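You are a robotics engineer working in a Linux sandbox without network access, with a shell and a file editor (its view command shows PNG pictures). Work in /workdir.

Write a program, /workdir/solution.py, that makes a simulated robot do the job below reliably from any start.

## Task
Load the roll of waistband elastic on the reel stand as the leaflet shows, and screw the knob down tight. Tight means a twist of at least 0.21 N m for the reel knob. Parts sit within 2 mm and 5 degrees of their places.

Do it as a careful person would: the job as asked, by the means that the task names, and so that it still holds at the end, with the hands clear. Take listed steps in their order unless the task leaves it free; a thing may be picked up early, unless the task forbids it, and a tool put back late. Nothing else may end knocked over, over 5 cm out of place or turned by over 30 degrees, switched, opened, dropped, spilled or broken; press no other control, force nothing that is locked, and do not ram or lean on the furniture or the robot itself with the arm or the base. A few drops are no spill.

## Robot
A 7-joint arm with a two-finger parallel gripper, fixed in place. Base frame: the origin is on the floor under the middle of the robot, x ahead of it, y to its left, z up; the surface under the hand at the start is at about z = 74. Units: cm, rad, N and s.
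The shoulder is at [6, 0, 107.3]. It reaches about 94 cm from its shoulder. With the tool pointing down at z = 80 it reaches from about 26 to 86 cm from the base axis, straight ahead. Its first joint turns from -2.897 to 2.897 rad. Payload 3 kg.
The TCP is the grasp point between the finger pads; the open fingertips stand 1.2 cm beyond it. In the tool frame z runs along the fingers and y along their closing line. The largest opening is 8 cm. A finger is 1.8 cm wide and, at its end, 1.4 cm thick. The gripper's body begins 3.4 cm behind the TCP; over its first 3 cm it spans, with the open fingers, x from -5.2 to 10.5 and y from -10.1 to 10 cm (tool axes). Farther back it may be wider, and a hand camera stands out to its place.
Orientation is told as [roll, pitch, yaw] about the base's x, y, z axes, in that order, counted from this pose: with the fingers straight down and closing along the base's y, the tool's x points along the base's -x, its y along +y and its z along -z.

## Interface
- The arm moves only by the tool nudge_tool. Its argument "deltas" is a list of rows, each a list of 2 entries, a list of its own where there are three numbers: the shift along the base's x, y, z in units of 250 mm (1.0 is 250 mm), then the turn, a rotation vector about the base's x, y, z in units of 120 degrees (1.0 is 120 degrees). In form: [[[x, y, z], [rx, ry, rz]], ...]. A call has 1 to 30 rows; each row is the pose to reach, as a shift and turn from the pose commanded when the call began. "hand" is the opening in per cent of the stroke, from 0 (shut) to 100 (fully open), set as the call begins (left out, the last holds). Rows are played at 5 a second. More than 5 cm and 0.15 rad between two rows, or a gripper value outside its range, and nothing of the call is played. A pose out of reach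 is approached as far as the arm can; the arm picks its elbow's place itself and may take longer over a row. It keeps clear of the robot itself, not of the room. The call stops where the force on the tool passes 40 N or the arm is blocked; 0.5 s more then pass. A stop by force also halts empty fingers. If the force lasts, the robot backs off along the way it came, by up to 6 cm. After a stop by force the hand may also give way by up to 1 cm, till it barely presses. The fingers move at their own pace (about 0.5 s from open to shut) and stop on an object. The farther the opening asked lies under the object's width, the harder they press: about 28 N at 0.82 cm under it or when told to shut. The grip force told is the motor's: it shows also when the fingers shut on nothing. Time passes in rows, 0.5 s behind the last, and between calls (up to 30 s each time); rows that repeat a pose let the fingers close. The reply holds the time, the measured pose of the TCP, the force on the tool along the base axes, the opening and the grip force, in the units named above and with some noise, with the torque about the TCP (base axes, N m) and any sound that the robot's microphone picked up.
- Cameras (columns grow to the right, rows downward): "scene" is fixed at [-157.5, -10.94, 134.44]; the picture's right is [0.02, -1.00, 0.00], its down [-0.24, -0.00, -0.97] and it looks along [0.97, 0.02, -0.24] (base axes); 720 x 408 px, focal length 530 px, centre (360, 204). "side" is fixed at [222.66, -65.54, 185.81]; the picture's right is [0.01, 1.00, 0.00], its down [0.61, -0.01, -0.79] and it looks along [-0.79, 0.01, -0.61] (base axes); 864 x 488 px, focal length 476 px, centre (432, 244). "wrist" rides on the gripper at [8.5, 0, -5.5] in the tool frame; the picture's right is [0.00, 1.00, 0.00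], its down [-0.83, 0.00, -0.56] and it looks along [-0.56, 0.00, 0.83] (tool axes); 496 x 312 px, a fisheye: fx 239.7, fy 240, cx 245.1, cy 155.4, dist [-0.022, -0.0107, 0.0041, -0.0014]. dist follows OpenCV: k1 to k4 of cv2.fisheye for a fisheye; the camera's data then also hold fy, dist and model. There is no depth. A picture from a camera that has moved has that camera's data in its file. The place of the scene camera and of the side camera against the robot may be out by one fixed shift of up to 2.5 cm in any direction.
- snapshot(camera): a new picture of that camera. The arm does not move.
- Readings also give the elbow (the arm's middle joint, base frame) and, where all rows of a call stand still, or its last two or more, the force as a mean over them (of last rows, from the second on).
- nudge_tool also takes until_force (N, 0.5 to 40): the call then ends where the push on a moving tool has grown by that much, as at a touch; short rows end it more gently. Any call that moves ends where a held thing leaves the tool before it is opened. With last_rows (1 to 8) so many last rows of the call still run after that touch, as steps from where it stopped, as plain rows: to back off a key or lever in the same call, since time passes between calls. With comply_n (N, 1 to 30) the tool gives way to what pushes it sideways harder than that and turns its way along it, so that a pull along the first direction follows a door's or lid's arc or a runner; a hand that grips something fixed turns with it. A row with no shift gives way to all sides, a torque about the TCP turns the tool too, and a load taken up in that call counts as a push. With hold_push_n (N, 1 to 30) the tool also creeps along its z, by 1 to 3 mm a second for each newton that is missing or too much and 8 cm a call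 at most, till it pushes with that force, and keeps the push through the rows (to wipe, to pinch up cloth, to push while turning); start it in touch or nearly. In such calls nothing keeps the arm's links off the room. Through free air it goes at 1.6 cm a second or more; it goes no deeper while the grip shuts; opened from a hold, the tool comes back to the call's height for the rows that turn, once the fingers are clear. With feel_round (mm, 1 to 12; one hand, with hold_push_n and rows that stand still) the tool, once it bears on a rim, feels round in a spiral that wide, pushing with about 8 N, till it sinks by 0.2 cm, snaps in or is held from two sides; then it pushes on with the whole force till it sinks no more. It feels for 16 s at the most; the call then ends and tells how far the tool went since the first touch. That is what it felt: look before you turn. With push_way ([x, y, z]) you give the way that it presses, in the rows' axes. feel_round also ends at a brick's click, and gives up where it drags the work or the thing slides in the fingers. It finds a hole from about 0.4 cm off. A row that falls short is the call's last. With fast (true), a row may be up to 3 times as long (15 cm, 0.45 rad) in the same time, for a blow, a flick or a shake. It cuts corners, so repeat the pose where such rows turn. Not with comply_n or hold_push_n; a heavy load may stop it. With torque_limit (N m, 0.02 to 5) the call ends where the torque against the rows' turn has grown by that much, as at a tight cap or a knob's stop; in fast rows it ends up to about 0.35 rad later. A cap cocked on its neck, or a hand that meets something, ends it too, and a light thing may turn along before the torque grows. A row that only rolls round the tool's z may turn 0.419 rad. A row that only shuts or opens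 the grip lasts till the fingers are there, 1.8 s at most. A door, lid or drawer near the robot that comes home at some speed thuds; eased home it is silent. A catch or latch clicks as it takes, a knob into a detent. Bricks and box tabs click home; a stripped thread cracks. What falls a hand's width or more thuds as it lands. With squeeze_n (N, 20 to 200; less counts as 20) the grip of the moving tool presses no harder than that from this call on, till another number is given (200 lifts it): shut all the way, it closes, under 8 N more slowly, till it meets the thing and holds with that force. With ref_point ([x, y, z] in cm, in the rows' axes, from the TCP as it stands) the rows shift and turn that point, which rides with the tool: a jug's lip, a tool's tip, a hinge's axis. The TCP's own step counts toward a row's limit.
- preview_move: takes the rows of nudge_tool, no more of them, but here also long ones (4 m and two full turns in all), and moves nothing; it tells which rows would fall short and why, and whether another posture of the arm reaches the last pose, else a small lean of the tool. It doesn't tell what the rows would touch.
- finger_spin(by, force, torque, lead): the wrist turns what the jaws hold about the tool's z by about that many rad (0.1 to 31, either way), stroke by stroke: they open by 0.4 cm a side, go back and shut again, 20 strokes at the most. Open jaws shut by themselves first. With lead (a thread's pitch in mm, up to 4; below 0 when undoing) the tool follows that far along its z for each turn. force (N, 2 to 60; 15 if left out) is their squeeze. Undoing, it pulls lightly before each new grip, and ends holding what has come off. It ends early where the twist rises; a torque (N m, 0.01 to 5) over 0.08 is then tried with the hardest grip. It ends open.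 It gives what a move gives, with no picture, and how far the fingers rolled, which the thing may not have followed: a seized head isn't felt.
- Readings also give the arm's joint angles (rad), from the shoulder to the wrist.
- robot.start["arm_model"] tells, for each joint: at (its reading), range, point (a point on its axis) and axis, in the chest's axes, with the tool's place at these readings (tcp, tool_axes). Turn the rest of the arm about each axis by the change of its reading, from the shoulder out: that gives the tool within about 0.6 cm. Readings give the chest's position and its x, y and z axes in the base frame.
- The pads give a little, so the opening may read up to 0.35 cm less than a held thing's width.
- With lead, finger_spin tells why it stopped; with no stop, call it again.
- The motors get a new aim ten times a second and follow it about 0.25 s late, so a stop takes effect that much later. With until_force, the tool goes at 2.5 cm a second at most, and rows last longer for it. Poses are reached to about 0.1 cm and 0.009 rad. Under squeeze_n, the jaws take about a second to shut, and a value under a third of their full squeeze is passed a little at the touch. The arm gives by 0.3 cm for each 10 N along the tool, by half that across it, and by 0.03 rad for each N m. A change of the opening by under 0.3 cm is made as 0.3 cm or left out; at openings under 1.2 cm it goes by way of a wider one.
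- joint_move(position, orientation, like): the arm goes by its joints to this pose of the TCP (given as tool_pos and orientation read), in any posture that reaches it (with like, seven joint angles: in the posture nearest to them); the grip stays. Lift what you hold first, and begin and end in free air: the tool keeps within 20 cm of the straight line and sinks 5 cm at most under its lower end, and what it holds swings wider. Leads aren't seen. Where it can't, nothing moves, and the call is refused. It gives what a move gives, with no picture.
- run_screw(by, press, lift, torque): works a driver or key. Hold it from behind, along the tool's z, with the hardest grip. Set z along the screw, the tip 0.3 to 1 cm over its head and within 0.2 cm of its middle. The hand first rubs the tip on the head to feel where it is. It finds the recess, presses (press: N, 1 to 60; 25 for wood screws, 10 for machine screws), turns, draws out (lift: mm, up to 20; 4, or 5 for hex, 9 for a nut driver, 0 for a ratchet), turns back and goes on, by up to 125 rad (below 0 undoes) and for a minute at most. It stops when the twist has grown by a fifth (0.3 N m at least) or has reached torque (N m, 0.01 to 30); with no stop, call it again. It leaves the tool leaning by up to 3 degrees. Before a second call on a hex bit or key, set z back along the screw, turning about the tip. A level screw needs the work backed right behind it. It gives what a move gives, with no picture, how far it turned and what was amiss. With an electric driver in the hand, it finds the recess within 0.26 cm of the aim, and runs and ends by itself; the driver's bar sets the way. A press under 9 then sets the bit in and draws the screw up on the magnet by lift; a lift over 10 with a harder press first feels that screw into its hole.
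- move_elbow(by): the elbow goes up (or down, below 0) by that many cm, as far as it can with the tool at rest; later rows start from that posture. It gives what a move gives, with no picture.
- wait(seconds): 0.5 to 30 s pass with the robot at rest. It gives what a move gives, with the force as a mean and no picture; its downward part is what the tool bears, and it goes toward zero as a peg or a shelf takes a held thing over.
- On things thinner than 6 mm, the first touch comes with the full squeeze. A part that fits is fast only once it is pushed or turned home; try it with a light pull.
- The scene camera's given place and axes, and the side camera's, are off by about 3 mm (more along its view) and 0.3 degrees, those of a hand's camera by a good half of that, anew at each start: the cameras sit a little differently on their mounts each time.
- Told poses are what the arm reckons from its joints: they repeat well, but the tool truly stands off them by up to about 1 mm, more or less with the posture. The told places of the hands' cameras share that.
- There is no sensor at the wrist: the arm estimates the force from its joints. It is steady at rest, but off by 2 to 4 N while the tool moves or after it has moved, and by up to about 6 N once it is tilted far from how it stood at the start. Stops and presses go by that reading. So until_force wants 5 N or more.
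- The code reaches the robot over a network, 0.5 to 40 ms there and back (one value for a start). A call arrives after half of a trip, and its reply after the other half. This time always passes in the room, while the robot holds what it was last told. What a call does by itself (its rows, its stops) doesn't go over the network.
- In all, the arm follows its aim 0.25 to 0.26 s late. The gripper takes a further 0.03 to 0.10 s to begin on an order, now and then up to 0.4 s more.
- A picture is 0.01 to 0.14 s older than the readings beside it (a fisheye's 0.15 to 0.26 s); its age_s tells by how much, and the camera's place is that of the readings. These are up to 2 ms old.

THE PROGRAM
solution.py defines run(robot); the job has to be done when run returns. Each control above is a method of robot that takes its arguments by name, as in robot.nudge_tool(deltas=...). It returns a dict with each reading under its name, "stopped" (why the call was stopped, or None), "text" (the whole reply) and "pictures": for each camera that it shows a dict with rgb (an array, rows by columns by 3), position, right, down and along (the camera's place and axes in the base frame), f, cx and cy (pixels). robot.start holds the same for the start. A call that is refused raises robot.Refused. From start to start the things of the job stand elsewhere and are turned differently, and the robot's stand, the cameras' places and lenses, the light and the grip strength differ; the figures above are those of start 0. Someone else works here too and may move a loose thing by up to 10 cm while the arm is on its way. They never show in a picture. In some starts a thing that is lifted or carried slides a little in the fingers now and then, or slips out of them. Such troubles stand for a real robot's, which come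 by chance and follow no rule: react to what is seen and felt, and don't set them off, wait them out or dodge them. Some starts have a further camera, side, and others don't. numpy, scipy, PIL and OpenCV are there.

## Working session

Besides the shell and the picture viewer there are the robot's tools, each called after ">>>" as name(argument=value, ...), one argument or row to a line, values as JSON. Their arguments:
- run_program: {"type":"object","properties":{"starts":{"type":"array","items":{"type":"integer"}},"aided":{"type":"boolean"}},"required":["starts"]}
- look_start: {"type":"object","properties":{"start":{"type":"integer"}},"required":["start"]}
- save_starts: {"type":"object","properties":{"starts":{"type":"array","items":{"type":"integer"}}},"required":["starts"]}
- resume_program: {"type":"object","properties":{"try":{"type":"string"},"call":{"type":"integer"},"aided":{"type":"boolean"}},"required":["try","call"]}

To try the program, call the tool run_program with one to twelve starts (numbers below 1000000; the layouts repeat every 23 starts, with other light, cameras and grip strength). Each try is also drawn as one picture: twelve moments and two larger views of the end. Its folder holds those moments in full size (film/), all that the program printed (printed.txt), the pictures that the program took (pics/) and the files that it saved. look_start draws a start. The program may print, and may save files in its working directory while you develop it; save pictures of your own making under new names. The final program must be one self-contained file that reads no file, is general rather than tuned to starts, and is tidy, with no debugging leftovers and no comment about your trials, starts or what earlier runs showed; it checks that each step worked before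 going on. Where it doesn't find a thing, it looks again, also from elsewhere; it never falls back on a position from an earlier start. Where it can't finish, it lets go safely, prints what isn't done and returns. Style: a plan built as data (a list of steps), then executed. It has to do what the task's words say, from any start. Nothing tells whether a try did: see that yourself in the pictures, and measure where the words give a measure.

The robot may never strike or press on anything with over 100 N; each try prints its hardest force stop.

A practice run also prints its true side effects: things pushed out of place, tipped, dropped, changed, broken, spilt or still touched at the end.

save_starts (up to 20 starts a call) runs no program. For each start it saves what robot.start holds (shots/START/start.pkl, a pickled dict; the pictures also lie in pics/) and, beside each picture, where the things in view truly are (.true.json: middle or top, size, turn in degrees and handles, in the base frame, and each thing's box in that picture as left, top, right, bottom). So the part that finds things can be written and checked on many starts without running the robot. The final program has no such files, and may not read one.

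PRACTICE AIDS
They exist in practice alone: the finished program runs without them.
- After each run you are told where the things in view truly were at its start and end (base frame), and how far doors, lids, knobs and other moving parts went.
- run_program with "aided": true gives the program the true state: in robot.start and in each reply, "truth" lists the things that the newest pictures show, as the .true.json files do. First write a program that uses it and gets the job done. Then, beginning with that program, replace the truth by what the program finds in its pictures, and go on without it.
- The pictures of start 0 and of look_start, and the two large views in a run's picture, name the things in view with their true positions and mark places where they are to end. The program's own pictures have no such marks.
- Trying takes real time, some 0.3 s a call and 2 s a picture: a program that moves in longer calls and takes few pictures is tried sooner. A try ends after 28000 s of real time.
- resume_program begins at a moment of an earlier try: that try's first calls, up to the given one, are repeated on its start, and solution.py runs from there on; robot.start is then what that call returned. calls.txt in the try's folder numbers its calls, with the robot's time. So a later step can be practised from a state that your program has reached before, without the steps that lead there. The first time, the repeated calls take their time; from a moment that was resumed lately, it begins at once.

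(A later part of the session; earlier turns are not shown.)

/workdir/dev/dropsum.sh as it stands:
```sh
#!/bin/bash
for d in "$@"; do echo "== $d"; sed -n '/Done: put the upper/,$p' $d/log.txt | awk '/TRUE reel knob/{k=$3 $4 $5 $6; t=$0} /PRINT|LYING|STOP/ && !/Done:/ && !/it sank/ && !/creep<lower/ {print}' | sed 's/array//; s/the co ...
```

>>> run_program(
  starts=[2001,2003,2004,2011,2013],
  aided=true,
)

```text
start 2001: the program ran to its end; ended at 373 s after 191 calls; force stops 0; side effects: none; picture: runs/034_start2001/film.png
truly, at the start (base frame, cm): reel stand middle [23.8, 65.2, 78.4], turned -11.0 degrees; lower flange middle [-2.0, 56.4, 76.1], turned -128.0 degrees; reel core middle [38.5, 61.3, 76.0], turned 166.0 degrees; elastic roll middle [40.8, 73.5, 76.0], turned -87.0 degrees; upper flange middle [4.5, 75.5, 75.8], turned 0.0 degrees; reel knob middle [47.0, 63.2, 75.8], turned -144.0 degrees; flange board middle [4.5, 67.5, 74.4], turned 0.0 degrees
truly, at the end (base frame, cm): reel stand middle [23.8, 65.2, 78.4], turned -11.0 degrees; lower flange middle [23.8, 65.2, 78.3], turned -151.0 degrees; reel core middle [23.8, 65.2, 78.5], turned 179.0 degrees; elastic roll middle [23.7, 65.1, 78.5], turned -77.0 degrees; upper flange middle [23.8, 65.2, 80.8], turned -16.0 degrees; reel knob middle [75.9, 49.3, 75.6], turned -47.0 degrees; flange board middle [4.5, 67.5, 74.4], turned 0.0 degrees
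Trying again: the reel knob is not in the jaws.
Stopped: the reel knob was not found. Not done: drop; screw the knob down tight; take the hand clear and check the reel.

start 2003: the program ran to its end; ended at 980 s after 354 calls; force stops 0; side effects: none; picture: runs/034_start2003/film.png
truly, at the start (base frame, cm): reel stand middle [63.9, -25.1, 78.4], turned -94.0 degrees; lower flange middle [59.5, -4.5, 76.1], turned -90.0 degrees; reel core middle [58.5, -41.0, 76.0], turned -90.0 degrees; elastic roll middle [73.0, -54.1, 75.9], turned 166.0 degrees; upper flange middle [75.5, -4.5, 75.8], turned -90.0 degrees; reel knob middle [60.4, -48.5, 75.8], turned 8.0 degrees
truly, at the end (base frame, cm): reel stand middle [63.9, -25.1, 78.4], turned -95.0 degrees; lower flange middle [63.9, -25.2, 78.3], turned -110.0 degrees; reel core middle [63.8, -25.2, 78.5], turned -74.0 degrees; elastic roll middle [63.8, -25.1, 78.5], turned 177.0 degrees; upper flange middle [63.9, -25.1, 80.8], turned -111.0 degrees; reel knob middle [63.9, -25.1, 82.9], turned 39.0 degrees; flange board middle [67.5, -4.5, 74.4], turned -90.0 degrees; elastic board middle [66.0, -44.5, 74.4], turned -90.0 degrees; leaflet middle [94.5, -24.5, 87.3], turned -90.0 degrees
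Trying again: the reel knob is not in the jaws.
Trying again: the reel knob is not in the jaws.

start 2004: the program ran to its end; ended at 507 s after 222 calls; force stops 0; side effects: reel knob on the floor; picture: runs/034_start2004/film.png
truly, at the start (base frame, cm): reel stand middle [58.6, -23.5, 78.4], turned -97.0 degrees; lower flange middle [52.5, 3.9, 76.1], turned -94.0 degrees; reel core middle [54.8, -38.4, 76.0], turned 67.0 degrees; elastic roll middle [66.1, -51.3, 76.0], turned -72.0 degrees; upper flange middle [70.5, -4.5, 75.8], turned -90.0 degrees; reel knob middle [53.0, -46.8, 75.8], turned -93.0 degrees; elastic board middle [60.5, -44.0, 74.4], turned -93.0 degrees
truly, at the end (base frame, cm): reel stand middle [58.6, -23.5, 78.4], turned -97.0 degrees; lower flange middle [58.5, -23.5, 78.3], turned -124.0 degrees; reel core middle [58.5, -23.5, 78.5], turned 81.0 degrees; elastic roll middle [58.5, -23.4, 78.5], turned -56.0 degrees; upper flange middle [58.6, -23.5, 80.8], turned -106.0 degrees; reel knob middle [166.8, -148.6, 1.6], turned -3.0 degrees; flange board middle [62.5, -4.5, 74.4], turned -90.0 degrees
Trying again: the reel knob is not in the jaws.
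Trying again: the reel knob is not in the jaws.
Stopped: the reel knob was not found. Not done: drop; drop; screw the knob down tight; take the hand clear and check the reel.

start 2011: the program ran to its end; ended at 1117 s after 419 calls; force stops 0; side effects: none; picture: runs/034_start2011/film.png
truly, at the start (base frame, cm): reel stand middle [23.4, 74.8, 78.4], turned -10.0 degrees; lower flange middle [2.5, 61.8, 76.1], turned 145.0 degrees; reel core middle [38.6, 63.4, 76.0], turned 165.0 degrees; elastic roll middle [50.6, 74.5, 76.0], turned -27.0 degrees; upper flange middle [3.5, 80.5, 75.8], turned 1.0 degrees; reel knob middle [49.0, 63.5, 75.8], turned 0.0 degrees
truly, at the end (base frame, cm): reel stand middle [23.4, 74.8, 78.4], turned -10.0 degrees; lower flange middle [23.4, 74.8, 78.3], turned 126.0 degrees; reel core middle [23.4, 74.8, 78.5], turned 179.0 degrees; elastic roll middle [23.5, 74.8, 78.5], turned -10.0 degrees; upper flange middle [23.4, 74.8, 80.8], turned -15.0 degrees; reel knob middle [23.4, 74.8, 82.9], turned 36.0 degrees; flange board middle [3.6, 72.5, 74.4], turned 1.0 degrees; elastic board middle [44.5, 71.0, 74.4], turned 0.0 degrees
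Trying again: the lower flange is not in the jaws.
Trying again: the reel knob is not in the jaws.
Trying again: the reel knob is not in the jaws.
Trying again: the reel knob is not in the jaws.

start 2013: the program ran to its end; ended at 792 s after 293 calls; force stops 0; side effects: none; picture: runs/034_start2013/film.png
truly, at the start (base frame, cm): reel stand middle [62.5, -28.5, 78.4], turned -83.0 degrees; lower flange middle [53.1, -1.4, 76.1], turned -80.0 degrees; reel core middle [53.2, -43.1, 76.0], turned 79.0 degrees; elastic roll middle [68.4, -57.3, 76.0], turned 97.0 degrees; upper flange middle [70.5, -9.5, 75.8], turned -90.0 degrees; reel knob middle [56.7, -53.3, 75.8], turned -54.0 degrees; flange board middle [62.5, -9.5, 74.4], turned -90.0 degrees
truly, at the end (base frame, cm): reel stand middle [62.5, -28.5, 78.4], turned -83.0 degrees; lower flange middle [62.5, -28.5, 78.3], turned -106.0 degrees; reel core middle [62.4, -28.5, 78.5], turned 94.0 degrees; elastic roll middle [62.4, -28.5, 78.5], turned 112.0 degrees; upper flange middle [62.5, -28.5, 80.8], turned -104.0 degrees; reel knob middle [62.5, -28.5, 82.9], turned 166.0 degrees; flange board middle [62.5, -9.5, 74.4], turned -90.0 degrees; elastic board middle [61.0, -49.5, 74.4], turned -90.0 degrees; leaflet middle [89.5, -29.5, 87.3], turned -90.0 degrees
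```

```bash
cd /workdir && ls && ls runs | tail -15 && cat mk.sh && wc -l src/*.py && dev/dropsum.sh runs/034_start2001 | tail -40
```

```text
dev
mk.sh
pics
runs
shots
solution.py
src
src_bak_027
start0
tab.py
032_start2002
032_start2005
032_start2008
032_start2011
033_start2001
033_start2003
033_start2004
033_start2009
033_start2010
033_start2013
034_start2001
034_start2003
034_start2004
034_start2011
034_start2013
#!/bin/bash
cd /workdir; cat src/a_sight.py src/b_arm.py src/c_job.py > solution.py
for f in "$@"; do cat $f >> solution.py; done
python3 -c "import ast;ast.parse(open('solution.py').read())"
  323 src/a_sight.py
  161 src/b_arm.py
  764 src/c_job.py
 1248 total
== runs/034_start2001
PRINT taken; true [47.0, 63.2, 75.9] 0
PRINT dropped side true [42.9, 64.0, 75.8] 0 from stand 19.1
 LYING (([42.89, 64.04, 75.87]), 'tilt 2', 'az -56') true ([42.9, 64.0, 75.8], 0, -94.0)
PRINT taken; true [42.8, 64.0, 75.9] 0
PRINT dropped over true [17.9, 73.1, 75.0] 180 from stand 9.8
 LYING (([17.92, 73.18, 75.06]), 'tilt 178', 'az 167') true ([17.9, 73.1, 75.0], 180, 111.0)
240.2 carry<right_knob<knob_in_the_open 23 {'hand': 0} [1.28, 66.02, 79.38] [-0.001, -0.434, 1.383] gap 0.0 STOP row 23: the held thing left the tool; 
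PRINT TA: the reel knob is not in the jaws.
 LYING (([ 1.86, 69.94, 75.81]), 'tilt 178', 'az 157') true ([1.8, 69.9, 75.8], 180, 74.0)
 LYING (([ 4. , 66.77, 75.84]), 'tilt 1', 'az -107') true ([4.0, 66.7, 75.8], 0, 116.0)
PRINT taken; true [4.0, 66.7, 75.8] 0
PRINT dropped side true [67.0, 58.9, 75.6] 90 from stand 43.6
PRINT Stopped: the reel knob was not found. Not done: drop; screw the knob down tight; take the hand clear and check the reel.
```

```bash
cd /workdir && dev/dropsum.sh runs/034_start2004 | tail -40; cat dev/exp_drop.py
```

```text
== runs/034_start2004
PRINT taken; true [53.0, -46.8, 75.8] 0
PRINT dropped side true [59.3, -48.2, 75.8] 180 from stand 24.6
 LYING (([ 59.19, -48.14, 75.76]), 'tilt 179', 'az -102') true ([59.3, -48.2, 75.8], 180, 176.0)
 LYING (([ 54.18, -42.38, 76.29]), 'tilt 88', 'az 92') true ([54.3, -42.4, 76.4], 90, -178.0)
246.2 carry<right_knob<knob_in_the_open 15 {'hand': 0} [56.07, -43.17, 79.19] [0.059, 0.246, -1.618] gap 0.0 STOP row 6: the held thing left the tool; 
PRINT TA: the reel knob is not in the jaws.
 LYING (([ 55.99, -42.51, 76.31]), 'tilt 87', 'az 87') true ([56.1, -42.5, 76.3], 90, -3.0)
 LYING (([ 60.03, -44.57, 76.03]), 'tilt 45', 'az 88') true ([60.1, -44.6, 76.1], 47, -63.0)
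337.4 carry<right_knob<knob_in_the_open 13 {'hand': 0} [60.44, -44.68, 78.54] [0.012, 0.749, -1.973] gap 0.0 STOP row 10: the held thing left the tool; 
PRINT TA: the reel knob is not in the jaws.
 LYING (([ 59.68, -46.43, 76.03]), 'tilt 46', 'az -116') true ([59.8, -46.5, 76.1], 47, -86.0)
 LYING (([ 60.44, -44.76, 75.79]), 'tilt 1', 'az 112') true ([60.5, -44.8, 75.8], 0, -108.0)
PRINT taken; true [60.5, -44.8, 75.8] 0
PRINT dropped over true [41.8, -62.4, 75.6] 90 from stand 42.2
PRINT Stopped: the reel knob was not found. Not done: drop; drop; screw the knob down tight; take the hand clear and check the reel.

_lying = knob_lying
def knob_lying(views, middle):
    s = _lying(views, middle); t = _T.get('reel knob')
    _log('   LYING', s and (s.at(1.05).round(2), 'tilt %.0f' % np.degrees(np.arccos(s.axis[2])), 'az %.0f' % np.degrees(np.arctan2(s.axis[1], s.axis[0]))), 'true', t and (t['centre'], t['tilt'], t['yaw']))
    return s
_RNG = [None]
def _take(self):
    self.pick(KNOB, self.knob_in_the_open()); _log('PRINT taken; true', _T['reel knob']['centre'], _T['reel knob']['tilt'])
    self.carry(self.arm.aim.at_height(CLEAR))
def _drop(self, kind):
    _take(self)
    if _RNG[0] is None: _RNG[0] = np.random.default_rng(int(abs(self.arm.robot.start['tool_pos'][0]) * 100) + SEED)
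    g = _RNG[0]; stand = self.known[STAND].foot; home = self.laid_out[KNOB]
    if kind == 'over':
        p, z, tip = stand + np.r_[g.uniform(-5, 5, 2), 0], 86.0, 0.0
    else:
        w = unit((home - stand) * [1, 1, 0]); d = g.uniform(12.5, 24)
        p, z, tip = stand + d * w + np.r_[g.uniform(-1, 1, 2), 0], (81.0 if d > 19 else 84.5), np.radians(g.uniform(-25, 45))
    spin = g.uniform(-1.5, 1.5)
    pose = posed(np.r_[p[:2], z], spin, tip=tip)
    if not pose.in_reach() or crowding(pose, 4.5, [(q, self.seat_of(q)) for q in self.stack]) > 0: pose = posed(np.r_[p[:2], z], 0.0, 0.1)
    self.carry(drawn_in(self.arm.aim), drawn_in(pose), pose.at_height(CLEAR), pose)
    self.known[KNOB], self.held = Spot(np.r_[pose.point[:2], TABLE], UP), None
    self.arm.open_to(5.0); self.arm.move(self.arm.aim.at_height(CLEAR + 2))
    t = _T['reel knob']; _log('PRINT dropped', kind, 'true', t['centre'], t['tilt'], 'from stand %.1f' % np.linalg.norm((t['centre'] - stand)[:2]))
SEED = 1
PLAN = PLAN[:-2] + tuple(Step('drop', _drop, (k,)) for k in ('side', 'over', 'side', 'side')) + PLAN[-2:]
```

```bash
cd /workdir && cat src/a_sight.py
```

```text
"""Load the roll of elastic on the reel stand and screw the knob down tight.

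All parts are round, so each is found in the wrist camera's pictures by its colour and then
measured by fitting its circular edges. Units are cm, rad and N, in the robot's base frame.
"""
from contextlib import suppress
from dataclasses import dataclass, replace
from itertools import combinations, product

import cv2
import numpy as np
from scipy.ndimage import gaussian_filter1d
from scipy.optimize import least_squares
from scipy.spatial.transform import Rotation

UP = np.array([0.0, 0.0, 1.0])
TABLE = 74.0
BOARD = TABLE + 0.8      # the top of the boards on which the parts are laid out


# ---------------------------------------------------------------- the parts

@dataclass(frozen=True)
class Circle:
    """A round edge of a part: the 'far' or 'near' half of its outline, 'all' round, or a 'hole'."""
    radius: float
    height: float
    side: str


@dataclass(frozen=True)
class Part:
    """A round part. Heights count from its foot."""
    name: str
    colour: str
    radius: float
    height: float
    face: float          # height of the disc that shows from above
    bore: float          # radius of the middle that does not show its colour
    circles: tuple


STAND = Part('reel stand', 'slate', 7.2, 8.8, 1.3, 0.0, (Circle(7.16, 1.3, 'all'),))
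LOWER = Part('lower flange', 'blue', 7.0, 2.6, 0.3, 0.0, (Circle(6.98, 0.29, 'all'),))
CORE = Part('reel core', 'red', 2.5, 2.5, 1.6, 1.2,
            (Circle(2.45, 2.43, 'far'), Circle(2.49, 0.12, 'near'), Circle(1.44, 2.39, 'hole')))
ROLL = Part('elastic roll', 'white', 5.5, 2.5, 2.4, 2.8, (Circle(5.47, 2.38, 'far'), Circle(2.53, 2.5, 'hole')))
UPPER = Part('upper flange', 'yellow', 7.0, 2.1, 0.3, 0.0, (Circle(6.98, 0.29, 'all'),))
KNOB = Part('reel knob', 'black', 1.55, 2.1, 1.4, 0.0,
            (Circle(1.52, 1.92, 'far'), Circle(1.52, 0.9, 'near'), Circle(0.85, 0.0, 'near')))
KNOB_CROWN = replace(KNOB, circles=KNOB.circles[:1])      # on the reel, the knob's lower edges lie in shadow
KNOB_HELD = replace(KNOB, colour='dark')                  # over the reel, it takes on the flange's colour
KNOB_OUTLINE = ((0.85, 0.0), (1.55, 0.9), (1.55, 1.9), (0.6, 2.08))      # radius and height of its corners
PARTS = (STAND, LOWER, CORE, ROLL, UPPER, KNOB)


@dataclass
class Spot:
    """Where a part is: the middle of its foot, its axis, and how well the picture agreed."""
    foot: np.ndarray
    axis: np.ndarray
    quality: float = 0.0

    def at(self, height):
        return self.foot + height * self.axis

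    def spokes(self, count):
        first = unit(np.cross(self.axis, [0.6, 0.8, 0.01]))
        angles = np.arange(count)[:, None] * 2 * np.pi / count
        return np.cos(angles) * first + np.sin(angles) * np.cross(self.axis, first)


def unit(vectors):
    return vectors / np.maximum(np.linalg.norm(vectors, axis=-1, keepdims=True), 1e-9)


def turn(vector):
    return Rotation.from_rotvec(vector).as_matrix()


def ramp(value, zero, one):
    return np.clip((value - zero) / (one - zero), 0, 1)


# ---------------------------------------------------------------- seeing

class View:
    """One wrist picture: its fisheye camera, its colours, and which pixels are not hidden."""

    def __init__(self, picture, tcp, tool, gap):
        self.image = np.asarray(picture['rgb'], np.float32)
        self.origin = np.array(picture['position'], float)
        self.axes = np.array([picture['right'], picture['down'], picture['along']], float)
        self.focal = np.array([picture['f'], picture.get('fy', picture['f'])])
        self.centre = np.array([picture['cx'], picture['cy']])
        self.warp = np.r_[np.array(picture['dist'])[::-1], 1.0]
        rows, columns = np.indices(self.image.shape[:2])
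        self.clear = (np.hypot(columns - self.centre[0], rows - self.centre[1]) < 1.05 * self.focal[0]).astype(np.uint8)
        self.clear[:3] = self.clear[-3:] = self.clear[:, :3] = self.clear[:, -3:] = 0
        palm = np.array([[2.6, y, -3.2] for y in np.linspace(-12, 12, 25)])
        outline = self.project(tcp + palm @ tool.T)
        self.clear[rows > np.interp(columns, outline[:, 0], outline[:, 1])] = 0
        for side in (-1, 1):
            corners = [[x * half, side * (gap / 2 + y), z] for x in (-1, 1) for half, y, z in
                       ((0.7, 0.0, 1.1), (0.7, 1.3, 1.1), (0.9, 0.0, -0.7), (1.1, 0.9, -3.2), (1.1, 2.6, -3.2))]
            self.hide(tcp + np.array(corners) @ tool.T)
        self.light = cv2.GaussianBlur(self.image.mean(axis=2), (0, 0), 0.7) + 8
        self.colours = self.colour_maps()

    def colour_maps(self):
        """For each colour, how much each pixel looks like it, from 0 to 1."""
        smooth = cv2.GaussianBlur(self.image, (0, 0), 0.8)
        logs = np.log(smooth + 8)
        red, blue = logs[..., 0] - logs[..., 1], logs[..., 2] - logs[..., 1]
        light = smooth.max(axis=2)
        light /= max(np.percentile(light[self.clear > 0], 85), 1.0)
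        return {
            'blue': ramp(blue, 0.09, 0.2),
            'yellow': ramp(-blue - 1.3 * np.maximum(red, 0), 0.2, 0.35),
            'red': ramp(red + 0.5 * blue, 0.1, 0.22),
            'slate': ramp(light, 0.88, 0.66) * ramp(blue - red, -0.2, -0.04) * ramp(blue, 0.2, 0.1),
            'black': ramp(light, 0.55, 0.33) * ramp(np.hypot(red, blue), 0.9, 0.6),
            'dark': ramp(light, 0.75, 0.35),
            'white': ramp(light, 0.4, 0.55) * ramp(red, -0.04, 0.0) * ramp(red - blue, 0.42, 0.28)
                     * ramp(blue, 0.15, 0.05),
            'ground': ramp(light, 0.35, 0.55) * np.maximum(ramp(red, 0.0, -0.04), ramp(blue, -0.16, -0.26)),
        }

    def project(self, points):
        local = (points - self.origin) @ self.axes.T
        off_axis = np.maximum(np.hypot(local[..., 0], local[..., 1]), 1e-9)
        angle = np.arctan2(off_axis, local[..., 2])
        spread = angle * np.polyval(self.warp, angle ** 2)
        return local[..., :2] * (spread / off_axis)[..., None] * self.focal + self.centre

    def hide(self, points):
        """Leave out the pixels that the hull of these points covers."""
        hull = cv2.convexHull(self.project(points).round().astype(np.int32))
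        cv2.fillConvexPoly(self.clear, hull, 0)
        cv2.polylines(self.clear, [hull], True, 0, 5)

    def hide_part(self, part, spot):
        wall = (0.0, part.height) if part.bore else (0.0, part.face)
        self.hide(np.vstack([spot.at(height) + part.radius * spot.spokes(48) for height in wall]))

    @staticmethod
    def sample(layer, pixels):
        pixels = pixels.astype(np.float32)
        return cv2.remap(layer, pixels[..., 0], pixels[..., 1], cv2.INTER_LINEAR)

    def shows(self, pixels):
        return self.sample(self.clear.astype(np.float32), np.atleast_3d(pixels.T).T).reshape(pixels.shape[:-1]) > 0.99


def edge_points(view, part, spot, reach):
    """Search across each circle of the part, up to reach cm, for where its edge really is."""
    found = []
    for circle in part.circles:
        radius, height, side = circle.radius, circle.height, circle.side
        spokes = spot.spokes(96 if radius > 3 else 48 if radius > 1 else 24)
        points = spot.at(height) + radius * spokes
        facing = np.sum(unit(view.origin - points) * spokes, axis=1)
        pixels = view.project(points)
        keep = view.shows(pixels) & {'far': facing < -0.05, 'near': facing > 0.15}.get(side, True)
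        for other in part.circles:
            if side == other.side == 'near' and other is not circle:
                rays, middle = points - view.origin, spot.at(other.height) - view.origin
                crossings = rays * (middle @ spot.axis / (rays @ spot.axis))[:, None]
                keep &= np.linalg.norm(crossings - middle, axis=1) > other.radius + 0.05
        if not keep.any():
            continue
        spokes, points, pixels = spokes[keep], points[keep], pixels[keep]
        along = unit(view.project(points + 0.01 * np.cross(spot.axis, spokes)) - pixels)
        across = np.c_[along[:, 1], -along[:, 0]]
        across *= np.sign(np.sum((view.project(points + 0.01 * spokes) - pixels) * across, axis=1))[:, None]
        across *= -1 if side == 'hole' else 1
        span = max(2.0, reach * view.focal[0] / np.linalg.norm(view.origin - spot.at(height)))
        steps = np.arange(-span - 2.5, span + 2.51, 0.25)
        lines = pixels[:, None] + steps[:, None] * across[:, None]
        profile = np.mean([view.sample(view.image, lines + k * along[:, None]) for k in (-1, 0, 1)], axis=0)
        slope = np.linalg.norm(gaussian_filter1d(profile, 2.5, axis=1, order=1), axis=2)[:, 10:-10]
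        colour = view.sample(view.colours[part.colour], lines)
        fall = np.clip(colour[:, :-20] - colour[:, 20:], 0, 1) if side != 'hole' else np.ones_like(slope)
        peak = (slope >= np.roll(slope, 1, axis=1)) & (slope >= np.roll(slope, -1, axis=1))
        peak[:, [0, -1]] = False
        merit = np.sqrt(slope) * (0.1 + fall) * peak * view.shows(lines)[:, 10:-10]
        best = np.clip(merit.argmax(axis=1), 1, slope.shape[1] - 2)
        each = np.arange(len(best))
        before, top, after = (slope[each, best + k] for k in (-1, 0, 1))
        offset = steps[best + 10] + 0.125 * np.clip((before - after) / np.minimum(before - 2 * top + after, -1e-6), -2, 2)
        weight = (merit[each, best] > 0) * ramp(top, 0.2, 1.0) * (0.2 + 0.8 * ramp(fall[each, best], 0.0, 0.4))
        found.append((view, height, radius * spokes, pixels + offset[:, None] * across, across, weight, span))
    return found


def measure(views, part, guess, reach=1.0, sway=(2.0, 1.0, 0.1)):
    """Fit the part's circles to the pictures. sway: how far off the guess may be (across, up, tilt)."""
    spot, pivot = guess, part.face
    trust = 1 / np.array([sway[0], sway[0], sway[1], sway[2], sway[2]])
    start = np.r_[guess.at(pivot), 0.0, 0.0]
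    tilts = guess.spokes(4)[:2]
    state = start
    for share in (1.0, 0.6, 0.3, 0.15, 0.0, 0.0):
        edges = [edge for view in views for edge in edge_points(view, part, spot, share * reach)]
        weights = np.concatenate([edge[5] for edge in edges] or [[]])
        if weights.sum() < 6:
            return Spot(guess.foot, guess.axis, 0.0)
        undo = turn(state[3:] @ tilts).T
        blur = max(0.4, 0.15 * max(edge[6] for edge in edges))

        def misses(x):
            rotation = turn(x[3:] @ tilts)
            middle = [x[:3] + (height - pivot) * (rotation @ guess.axis) for _, height, *_ in edges]
            return np.concatenate([np.sum((view.project(centre + arms @ (rotation @ undo).T) - pixels) * across, axis=1)
                                   for centre, (view, _, arms, pixels, across, *_) in zip(middle, edges)])

        def costs(x):
            miss = misses(x) / blur
            return np.r_[np.sign(miss) * np.sqrt(np.log1p(miss ** 2) * weights * 16 / len(miss)), (x - start) * trust]

        state = start + least_squares(lambda step: costs(start + step), state - start, method='lm', max_nfev=120).x
        axis = turn(state[3:] @ tilts) @ guess.axis
        spot = Spot(state[:3] - pivot * axis, axis)
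    spot.quality = float(np.sum(weights * ramp(np.abs(misses(state)), 1.5, 0.8)) / max(len(weights), 20))
    return spot


def candidates(view, part, base, count=4, cell=0.25):
    """Places in the view where a disc of the part's size and colour lies, if its foot is at height base."""
    depth = view.origin[2] - base - part.face
    middle = view.origin[:2] + 0.7 * depth * unit(view.axes[2, :2])
    steps = np.arange(-1.8 * depth, 1.8 * depth, cell)
    x, y = np.meshgrid(middle[0] + steps, middle[1] + steps, indexing='ij')
    pixels = view.project(np.stack([x, y, np.full_like(x, base + part.face)], axis=-1))
    seen = (view.shows(pixels) & (np.hypot(x - view.origin[0], y - view.origin[1]) < 1.9 * depth)).astype(np.float32)
    colour = view.sample(view.colours[part.colour], pixels).astype(np.float32)
    ground = view.sample(view.colours['ground'], pixels).astype(np.float32)
    half = np.arange(-int((part.radius + 2.5) / cell), int((part.radius + 2.5) / cell) + 1) * cell
    distance = np.hypot(*np.meshgrid(half, half))

    def mean(layer, zone):
        kernel = (zone / zone.sum()).astype(np.float32)
        share = cv2.filter2D(seen, -1, kernel, borderType=cv2.BORDER_CONSTANT)
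        total = cv2.filter2D(layer * seen, -1, kernel, borderType=cv2.BORDER_CONSTANT)
        return total / np.maximum(share, 0.05), share

    inside, share = mean(colour, (distance < part.radius - 0.2) & (distance >= part.bore))
    around = (distance > part.radius + 0.5) & (distance < part.radius + 2.5)
    grounded = ramp(mean(ground, around)[0], *((0.15, 0.7) if part is KNOB else (-1.0, 1.0)))      # not on the leaflet
    score = (inside - mean(colour, around)[0]) * ramp(share, 0.2, 0.6) * grounded
    places = []
    for _ in range(count):
        best = np.unravel_index(score.argmax(), score.shape)
        if score[best] < 0.15:
            break
        places.append((float(score[best]), Spot(np.array([x[best], y[best], base]), UP)))
        score[np.hypot(x - x[best], y - y[best]) < part.radius + 1] = 0
    return places


def measure_guess(view, part, guess):
    """Fit a part from a rough guess. Shadows and glints draw the guess off the black knob, so search round it."""
    if part is not KNOB:
        near = np.linalg.norm(view.origin - guess.foot) < 30
        return measure([view], part, guess, 1.2, (2.0, 1.0, 0.1) if near else (2.0, 0.5, 0.02))
    spots, sway = [], (2.0, 0.1 if guess.foot[2] > BOARD else 0.5, 0.02)
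    for shift in [np.zeros(3), *0.55 * guess.spokes(6), *1.1 * guess.spokes(10)]:
        spots.append(measure([view], part, Spot(guess.foot + shift, UP), 0.4, sway))
    return max(spots, key=lambda spot: spot.quality)


def knob_points(spot):
    """Points on the corners of the knob's outline."""
    return np.vstack([spot.at(height) + radius * spot.spokes(24) for radius, height in KNOB_OUTLINE])


def dark_edges(view, middle):
    """The pixels, as columns and rows, on the sharp edges of the dark thing about a point. Specks are left out."""
    rows, columns = np.indices(view.clear.shape)
    centre, scale = view.project(middle), view.focal[0] / np.linalg.norm(view.origin - middle)
    distance = np.hypot(columns - centre[0], rows - centre[1]) / scale
    light, ring = view.light, cv2.getStructuringElement(cv2.MORPH_ELLIPSE, (5, 5))
    lightest, darkest = cv2.dilate(light, ring), cv2.erode(light, ring)
    dark = darkest < np.minimum(0.6 * lightest, 1.3 * np.median(light[distance < 1.3]))
    edges = view.clear * (dark & (light < (lightest + darkest) / 2) & (distance < 2.6))
    _, labels, boxes, _ = cv2.connectedComponentsWithStats(edges)
    return np.argwhere(edges * (boxes[:, 2:4].max(axis=1) > scale)[labels])[:, ::-1]


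def knob_lying(views, middle):
    """How the knob lies, whichever way up: by its outline, and by the black bore in its foot. None if unseen."""
    angles = np.arange(32) * np.pi / 16
    fan = np.array([np.cos(angles), np.sin(angles)])
    outlines = []
    for view in views:
        edges = dark_edges(view, middle)
        if len(edges) > 60:
            ends = edges[(edges @ fan).argmax(axis=0)]
            outlines.append((view, np.sum(ends * fan.T, axis=1) + 0.4, view.shows(ends + 2 * fan.T)))
    if len(outlines) < 2:
        return None

    def placed(x, axis):
        axis = unit(axis + x[3:] @ Spot(middle, axis).spokes(4)[:2])
        return Spot(middle + x[:3] - KNOB.face * axis, axis)

    def misses(x, axis):
        points = knob_points(placed(x, axis))
        return np.concatenate([((view.project(points) @ fan).max(axis=0) - reach)[shown]
                               for view, reach, shown in outlines] + [x[:3], 8 * x[3:]])

    fallen = [turn(heading * UP) @ turn([0, tilt, 0]) @ UP for heading in angles[::4] for tilt in (0.85, 1.6)]
    fits = []
    for axis in [UP, -UP] + fallen:
        fit = least_squares(misses, np.zeros(5), args=(axis,), loss='cauchy', max_nfev=25)
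        spot, cost = placed(fit.x, axis), fit.cost / len(fit.fun)
        for view, *_ in outlines:
            if unit(spot.foot - view.origin) @ spot.axis > 0.5:
                bore_and_rim = view.project(np.vstack([spot.foot, spot.foot + 0.65 * spot.spokes(8)]))
                shades = view.sample(view.light, bore_and_rim[None])[0]
                cost += 0.3 * (ramp(shades[0] / np.median(shades[1:]), 0.55, 0.85) - 0.5)
        fits.append((cost, spot))
    return min(fits, key=lambda fit: fit[0])[1]
```

```bash
cd /workdir && cat src/b_arm.py; cat dev/hook.py; cat dev/sum.sh
```

```text
# ---------------------------------------------------------------- moving

SHOULDER = np.array([6.0, 0.0, 107.3])
DOWN = np.diag([-1.0, 1.0, -1.0])       # the tool's axes with the fingers straight down


@dataclass
class Pose:
    """The TCP and the tool's axes, as columns."""
    point: np.ndarray
    axes: np.ndarray

    def shifted(self, by):
        return Pose(self.point + by, self.axes)

    def drawn_back(self, distance):
        return self.shifted(-distance * self.axes[:, 2])

    def at_height(self, z):
        return self.shifted((z - self.point[2]) * UP)

    def to_base(self, spot):
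        return Spot(self.point + self.axes @ spot.foot, self.axes @ spot.axis)

    def to_tool(self, spot):
        return Spot((spot.foot - self.point) @ self.axes, spot.axis @ self.axes)

    def in_reach(self, spare=0.8):
        """The wrist lies 21 cm behind and 8.8 cm beside the TCP, at most 71.9 cm from the shoulder."""
        arm = self.point - SHOULDER
        along = arm @ self.axes[:, 2]
        return np.hypot(along - 21.0, np.sqrt(arm @ arm - along ** 2) - 8.8) < 71.9 - spare


def bearing(point):
    """Direction and level distance of a point from the shoulder."""
    x, y = point[:2] - SHOULDER[:2]
    return np.arctan2(y, x), np.hypot(x, y)


def point_at(direction, distance, z):
    return np.array([SHOULDER[0] + distance * np.cos(direction), SHOULDER[1] + distance * np.sin(direction), z])


def posed(point, spin=0.0, lean=0.0, tip=0.0):
    """Fingers down, camera toward the robot; then tipped camera up, spun about the plumb line, and leaned outward."""
    return Pose(point, turn(bearing(point)[0] * UP) @ turn([0, -lean, 0]) @ turn(spin * UP) @ DOWN @ turn([0, tip, 0]))


def path(start, end, pace, eased):
    """Poses from start to end, round the shoulder, so that the wrist never passes its stop."""
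    ends = []
    for pose in (start, end):
        twist = Rotation.from_matrix(posed(pose.point).axes.T @ pose.axes).as_rotvec()
        ends.append(np.r_[bearing(pose.point), pose.point[2], twist])
    change = ends[1] - ends[0]
    length = np.linalg.norm([change[0] * max(ends[0][1], ends[1][1]), change[1], change[2]])
    angle = abs(change[0]) + np.linalg.norm(change[3:])
    count = int(np.ceil(max(length / pace, angle / 0.095, 1)))
    poses = []
    for share in np.arange(1, count + 1) / count:
        state = ends[0] + change * (share * share * (3 - 2 * share) if eased else share)
        point = point_at(*state[:3])
        poses.append(Pose(point, posed(point).axes @ turn(state[3:])))
    return poses


class Arm:
    """The robot's controls, in poses."""

    def __init__(self, robot):
        self.robot = robot
        self.reading = robot.start
        self.aim = self.pose
        self.camera_error = np.zeros(3)

    @property
    def pose(self):
        axes = Rotation.from_euler('xyz', self.reading['orientation']).as_matrix() @ DOWN
        return Pose(np.array(self.reading['tool_pos'], float), axes)

    @property
    def gap(self):
        return self.reading['finger_gap']

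    def rows(self, poses):
        return [[list((pose.point - self.aim.point) / 25.0),
                 list(Rotation.from_matrix(pose.axes @ self.aim.axes.T).as_rotvec() / np.radians(120))]
                for pose in poses]

    def meets_body(self, goal):
        """Whether the robot's own body bars the direct way to the goal."""
        rows = self.rows(path(self.aim, goal, 6.0, False)[:30])
        return "robot's body" in self.robot.preview_move(deltas=rows)['text']

    def play(self, poses, **options):
        """One call through these poses. True if it got to the last."""
        self.reading = self.robot.nudge_tool(deltas=self.rows(poses), **options)
        shift = np.linalg.norm(self.pose.point - poses[-1].point)
        twist = Rotation.from_matrix(self.pose.axes.T @ poses[-1].axes).magnitude()
        stopped = bool(self.reading['stopped'])
        self.aim = self.pose if stopped or shift > 0.2 or twist > 0.014 else poses[-1]
        return not stopped and shift < 1.2

    def move(self, *goals, pace=3.0, rest=2, eased=True, **options):
        """Go through the goals and stand still for some rows. True if it got there."""
        poses = [pose for ends in zip((self.aim,) + goals, goals) for pose in path(*ends, pace, eased)]
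        poses += [goals[-1]] * rest
        return all(self.play(poses[first:first + 30], **options) for first in range(0, len(poses), 30))

    def creep(self, goal, pace=0.3, rest=1, force=7):
        """Go slowly and stop at a touch. True if there was none."""
        return self.move(goal, pace=pace, rest=rest, eased=False, until_force=force)

    def open_to(self, width):
        self.play([self.aim], hand=min(width / 8.0, 1.0) * 100)

    def shut(self):
        self.play([self.aim] * 3, hand=0)

    def press(self, push):
        """Go along the fingers until the hand bears on something with this force."""
        self.play([self.aim] * 8, hold_push_n=push)
        self.aim = self.pose

    def ease_off(self, height):
        """Take the push off, and rise to this height if the hand is lower."""
        self.play([self.aim.drawn_back(0.4)] * 2)
        self.aim = self.pose
        if self.aim.point[2] < height:
            self.move(self.aim.at_height(height), rest=1)

    def feel_for_hole(self, push):
        """Push lightly and feel round for the hole. True if the held part sank in, or is held sideways."""
        touch = self.pose.point
        self.play([self.aim] * 3, hold_push_n=push, feel_round=4)
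        self.aim = self.pose
        return 'sank' in (self.reading['stopped'] or '') or np.linalg.norm((self.pose.point - touch)[:2]) < 0.2

    def drag(self, by, push):
        """Press on what is under the fingertips, and slide it a short, level way."""
        self.press(push)
        goal = self.pose.point + by
        for _ in range(4):
            left = (goal - self.pose.point) * [1, 1, 0]
            if left @ unit(by) > 0.03:
                self.play([self.aim.shifted(left)] * 3, hold_push_n=push)

    def screw(self, angle, torque, pitch):
        """Turn what is between the jaws, stroke by stroke. True if the twist rose to the torque."""
        self.reading = self.robot.finger_spin(by=angle, force=15, torque=torque, lead=float(np.sign(angle) * pitch))
        self.aim = self.pose
        return 'torque asked' in (self.reading['stopped'] or '')

    def look(self):
        picture = dict(self.robot.snapshot(camera='wrist')['pictures']['wrist'])
        axes = np.array([picture['right'], picture['down'], picture['along']])
        picture['position'] = picture['position'] + self.camera_error @ axes
        return View(picture, self.pose.point, self.pose.axes, self.gap)


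import pickle as _pk, builtins as _b, sys as _sys, traceback as _tb
_LOG = open('log.txt', 'w'); _T = {}; _N = [0]; _JOB = [None]
def _log(*a): _b.print(*a, file=_LOG, flush=True)
def print(*a):
    _log('PRINT', *a)
    if not str(a[0]).startswith('Done: '): _b.print(*a)
np.set_printoptions(precision=2, suppress=True)
def _who():
    f = _sys._getframe(2); names = []
    while f and len(names) < 9:
        if f.f_code.co_name not in ('<genexpr>', '<listcomp>', 'play', 'move', 'call', 'run', '_run'): names.append(f.f_code.co_name)
        f = f.f_back
    return '<'.join(names[:3])
_KNOWN = ('stopped', 'text', 'clock', 'tool_pos', 'orientation', 'force', 'torque', 'finger_gap', 'grasp_force', 'joint angles', 'elbow', "joints allow a turn about the tool's z of", 'chest position', 'chest axes', 'truth', 'pictures', 'mean force')
class _Robot:
    def __init__(s, r): s._r = r; s.start = r.start; s.Refused = r.Refused; s.last = r.start; s.truth(r.start, 'start')
    def truth(s, r, tag):
        for t in r.get('truth') or []:
            o = _T.get(t['name']); _T[t['name']] = t
            if t['name'] in [p.name for p in PARTS] or 'board' in t['name'] or 'leaflet' in t['name']:
                if o is None or np.abs(np.subtract(o['centre'], t['centre'])).max() > 0.15 or abs(o['tilt'] - t['tilt']) > 1:
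                    rel = ''
                    if _JOB[0] and _JOB[0].held and _JOB[0].held.name == t['name']:
                        p = Pose(np.array(s.last['tool_pos']), Rotation.from_euler('xyz', s.last['orientation']).as_matrix() @ DOWN); rel = 'in hand %s' % ((t['centre'] - p.point) @ p.axes)
                    _log('      TRUE', t['name'], t['centre'], 'tilt', t['tilt'], 'yaw', t['yaw'], t['foot_top_z'], rel)
    def __getattr__(s, name):
        def call(**kw):
            r = getattr(s._r, name)(**kw); who = _who()
            if name == 'snapshot':
                j = _JOB[0]
                _pk.dump(dict(pic=r['pictures'][kw['camera']], truth=r.get('truth'), state={k: v for k, v in s.last.items() if k != 'pictures'}, err=j.arm.camera_error.copy() if j else None, who=who, held=j.held.name if j and j.held else None), open('snap_%03d.pkl' % _N[0], 'wb'))
                _log('snap', _N[0], who); _N[0] += 1
            elif 'tool_pos' in r:
                s.last = r
                _log('%.1f' % r['clock'], who, len(kw.get('deltas', [])), {k: (round(v, 2) if isinstance(v, float) else v) for k, v in kw.items() if k != 'deltas'}, r['tool_pos'], r['orientation'], 'F', r['force'], 'Mz', r['torque'][2], 'gap', r['finger_gap'], 'STOP %s' % r['stopped'] if r['stopped'] else '', {k: v for k, v in r.items() if k not in _KNOWN} or '')
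            s.truth(r, name)
            return r
        return call
_measure = measure
def measure(views, part, guess, *a, **k):
    m = _measure(views, part, guess, *a, **k); t = _T.get(part.name)
    _log('   fit', part.name, _who.__call__() if 0 else _sys._getframe(1).f_code.co_name, len(views), m.foot, 'tilt', np.degrees(m.axis[:2]), 'q %.2f' % m.quality, 'moved', m.foot - guess.foot, 'err %s' % (m.at(part.height / 2) - [*t['centre'][:2], np.mean(t['foot_top_z']) if not t['tilt'] else t['centre'][2]]) if t else '')
    return m
_init = Job.__init__
def _init2(self, robot): _init(self, robot); _JOB[0] = self
Job.__init__ = _init2
_run = run
def run(robot):
    try: _run(_Robot(robot))
    except Exception: _log(_tb.format_exc()); raise
    _log('camera error', _JOB[0].arm.camera_error)
#!/bin/bash
# summary of logs: prints, stops, final clock
for d in "$@"; do echo "== $d"; awk '/^[0-9]+\.[0-9] /{t=$1} /^PRINT/{ if ($0 !~ /Done:/) print t, $0; else printf "%s ", t} /STOP/ && !/force on the tool changed/ && !/it sank/ {s=$0; sub(/.*STOP/,"",s); print "\n  ", $1, $2, "STOP", substr(s,1,70)} /Traceback|Error/{print}' $d/log.txt; echo; done
```

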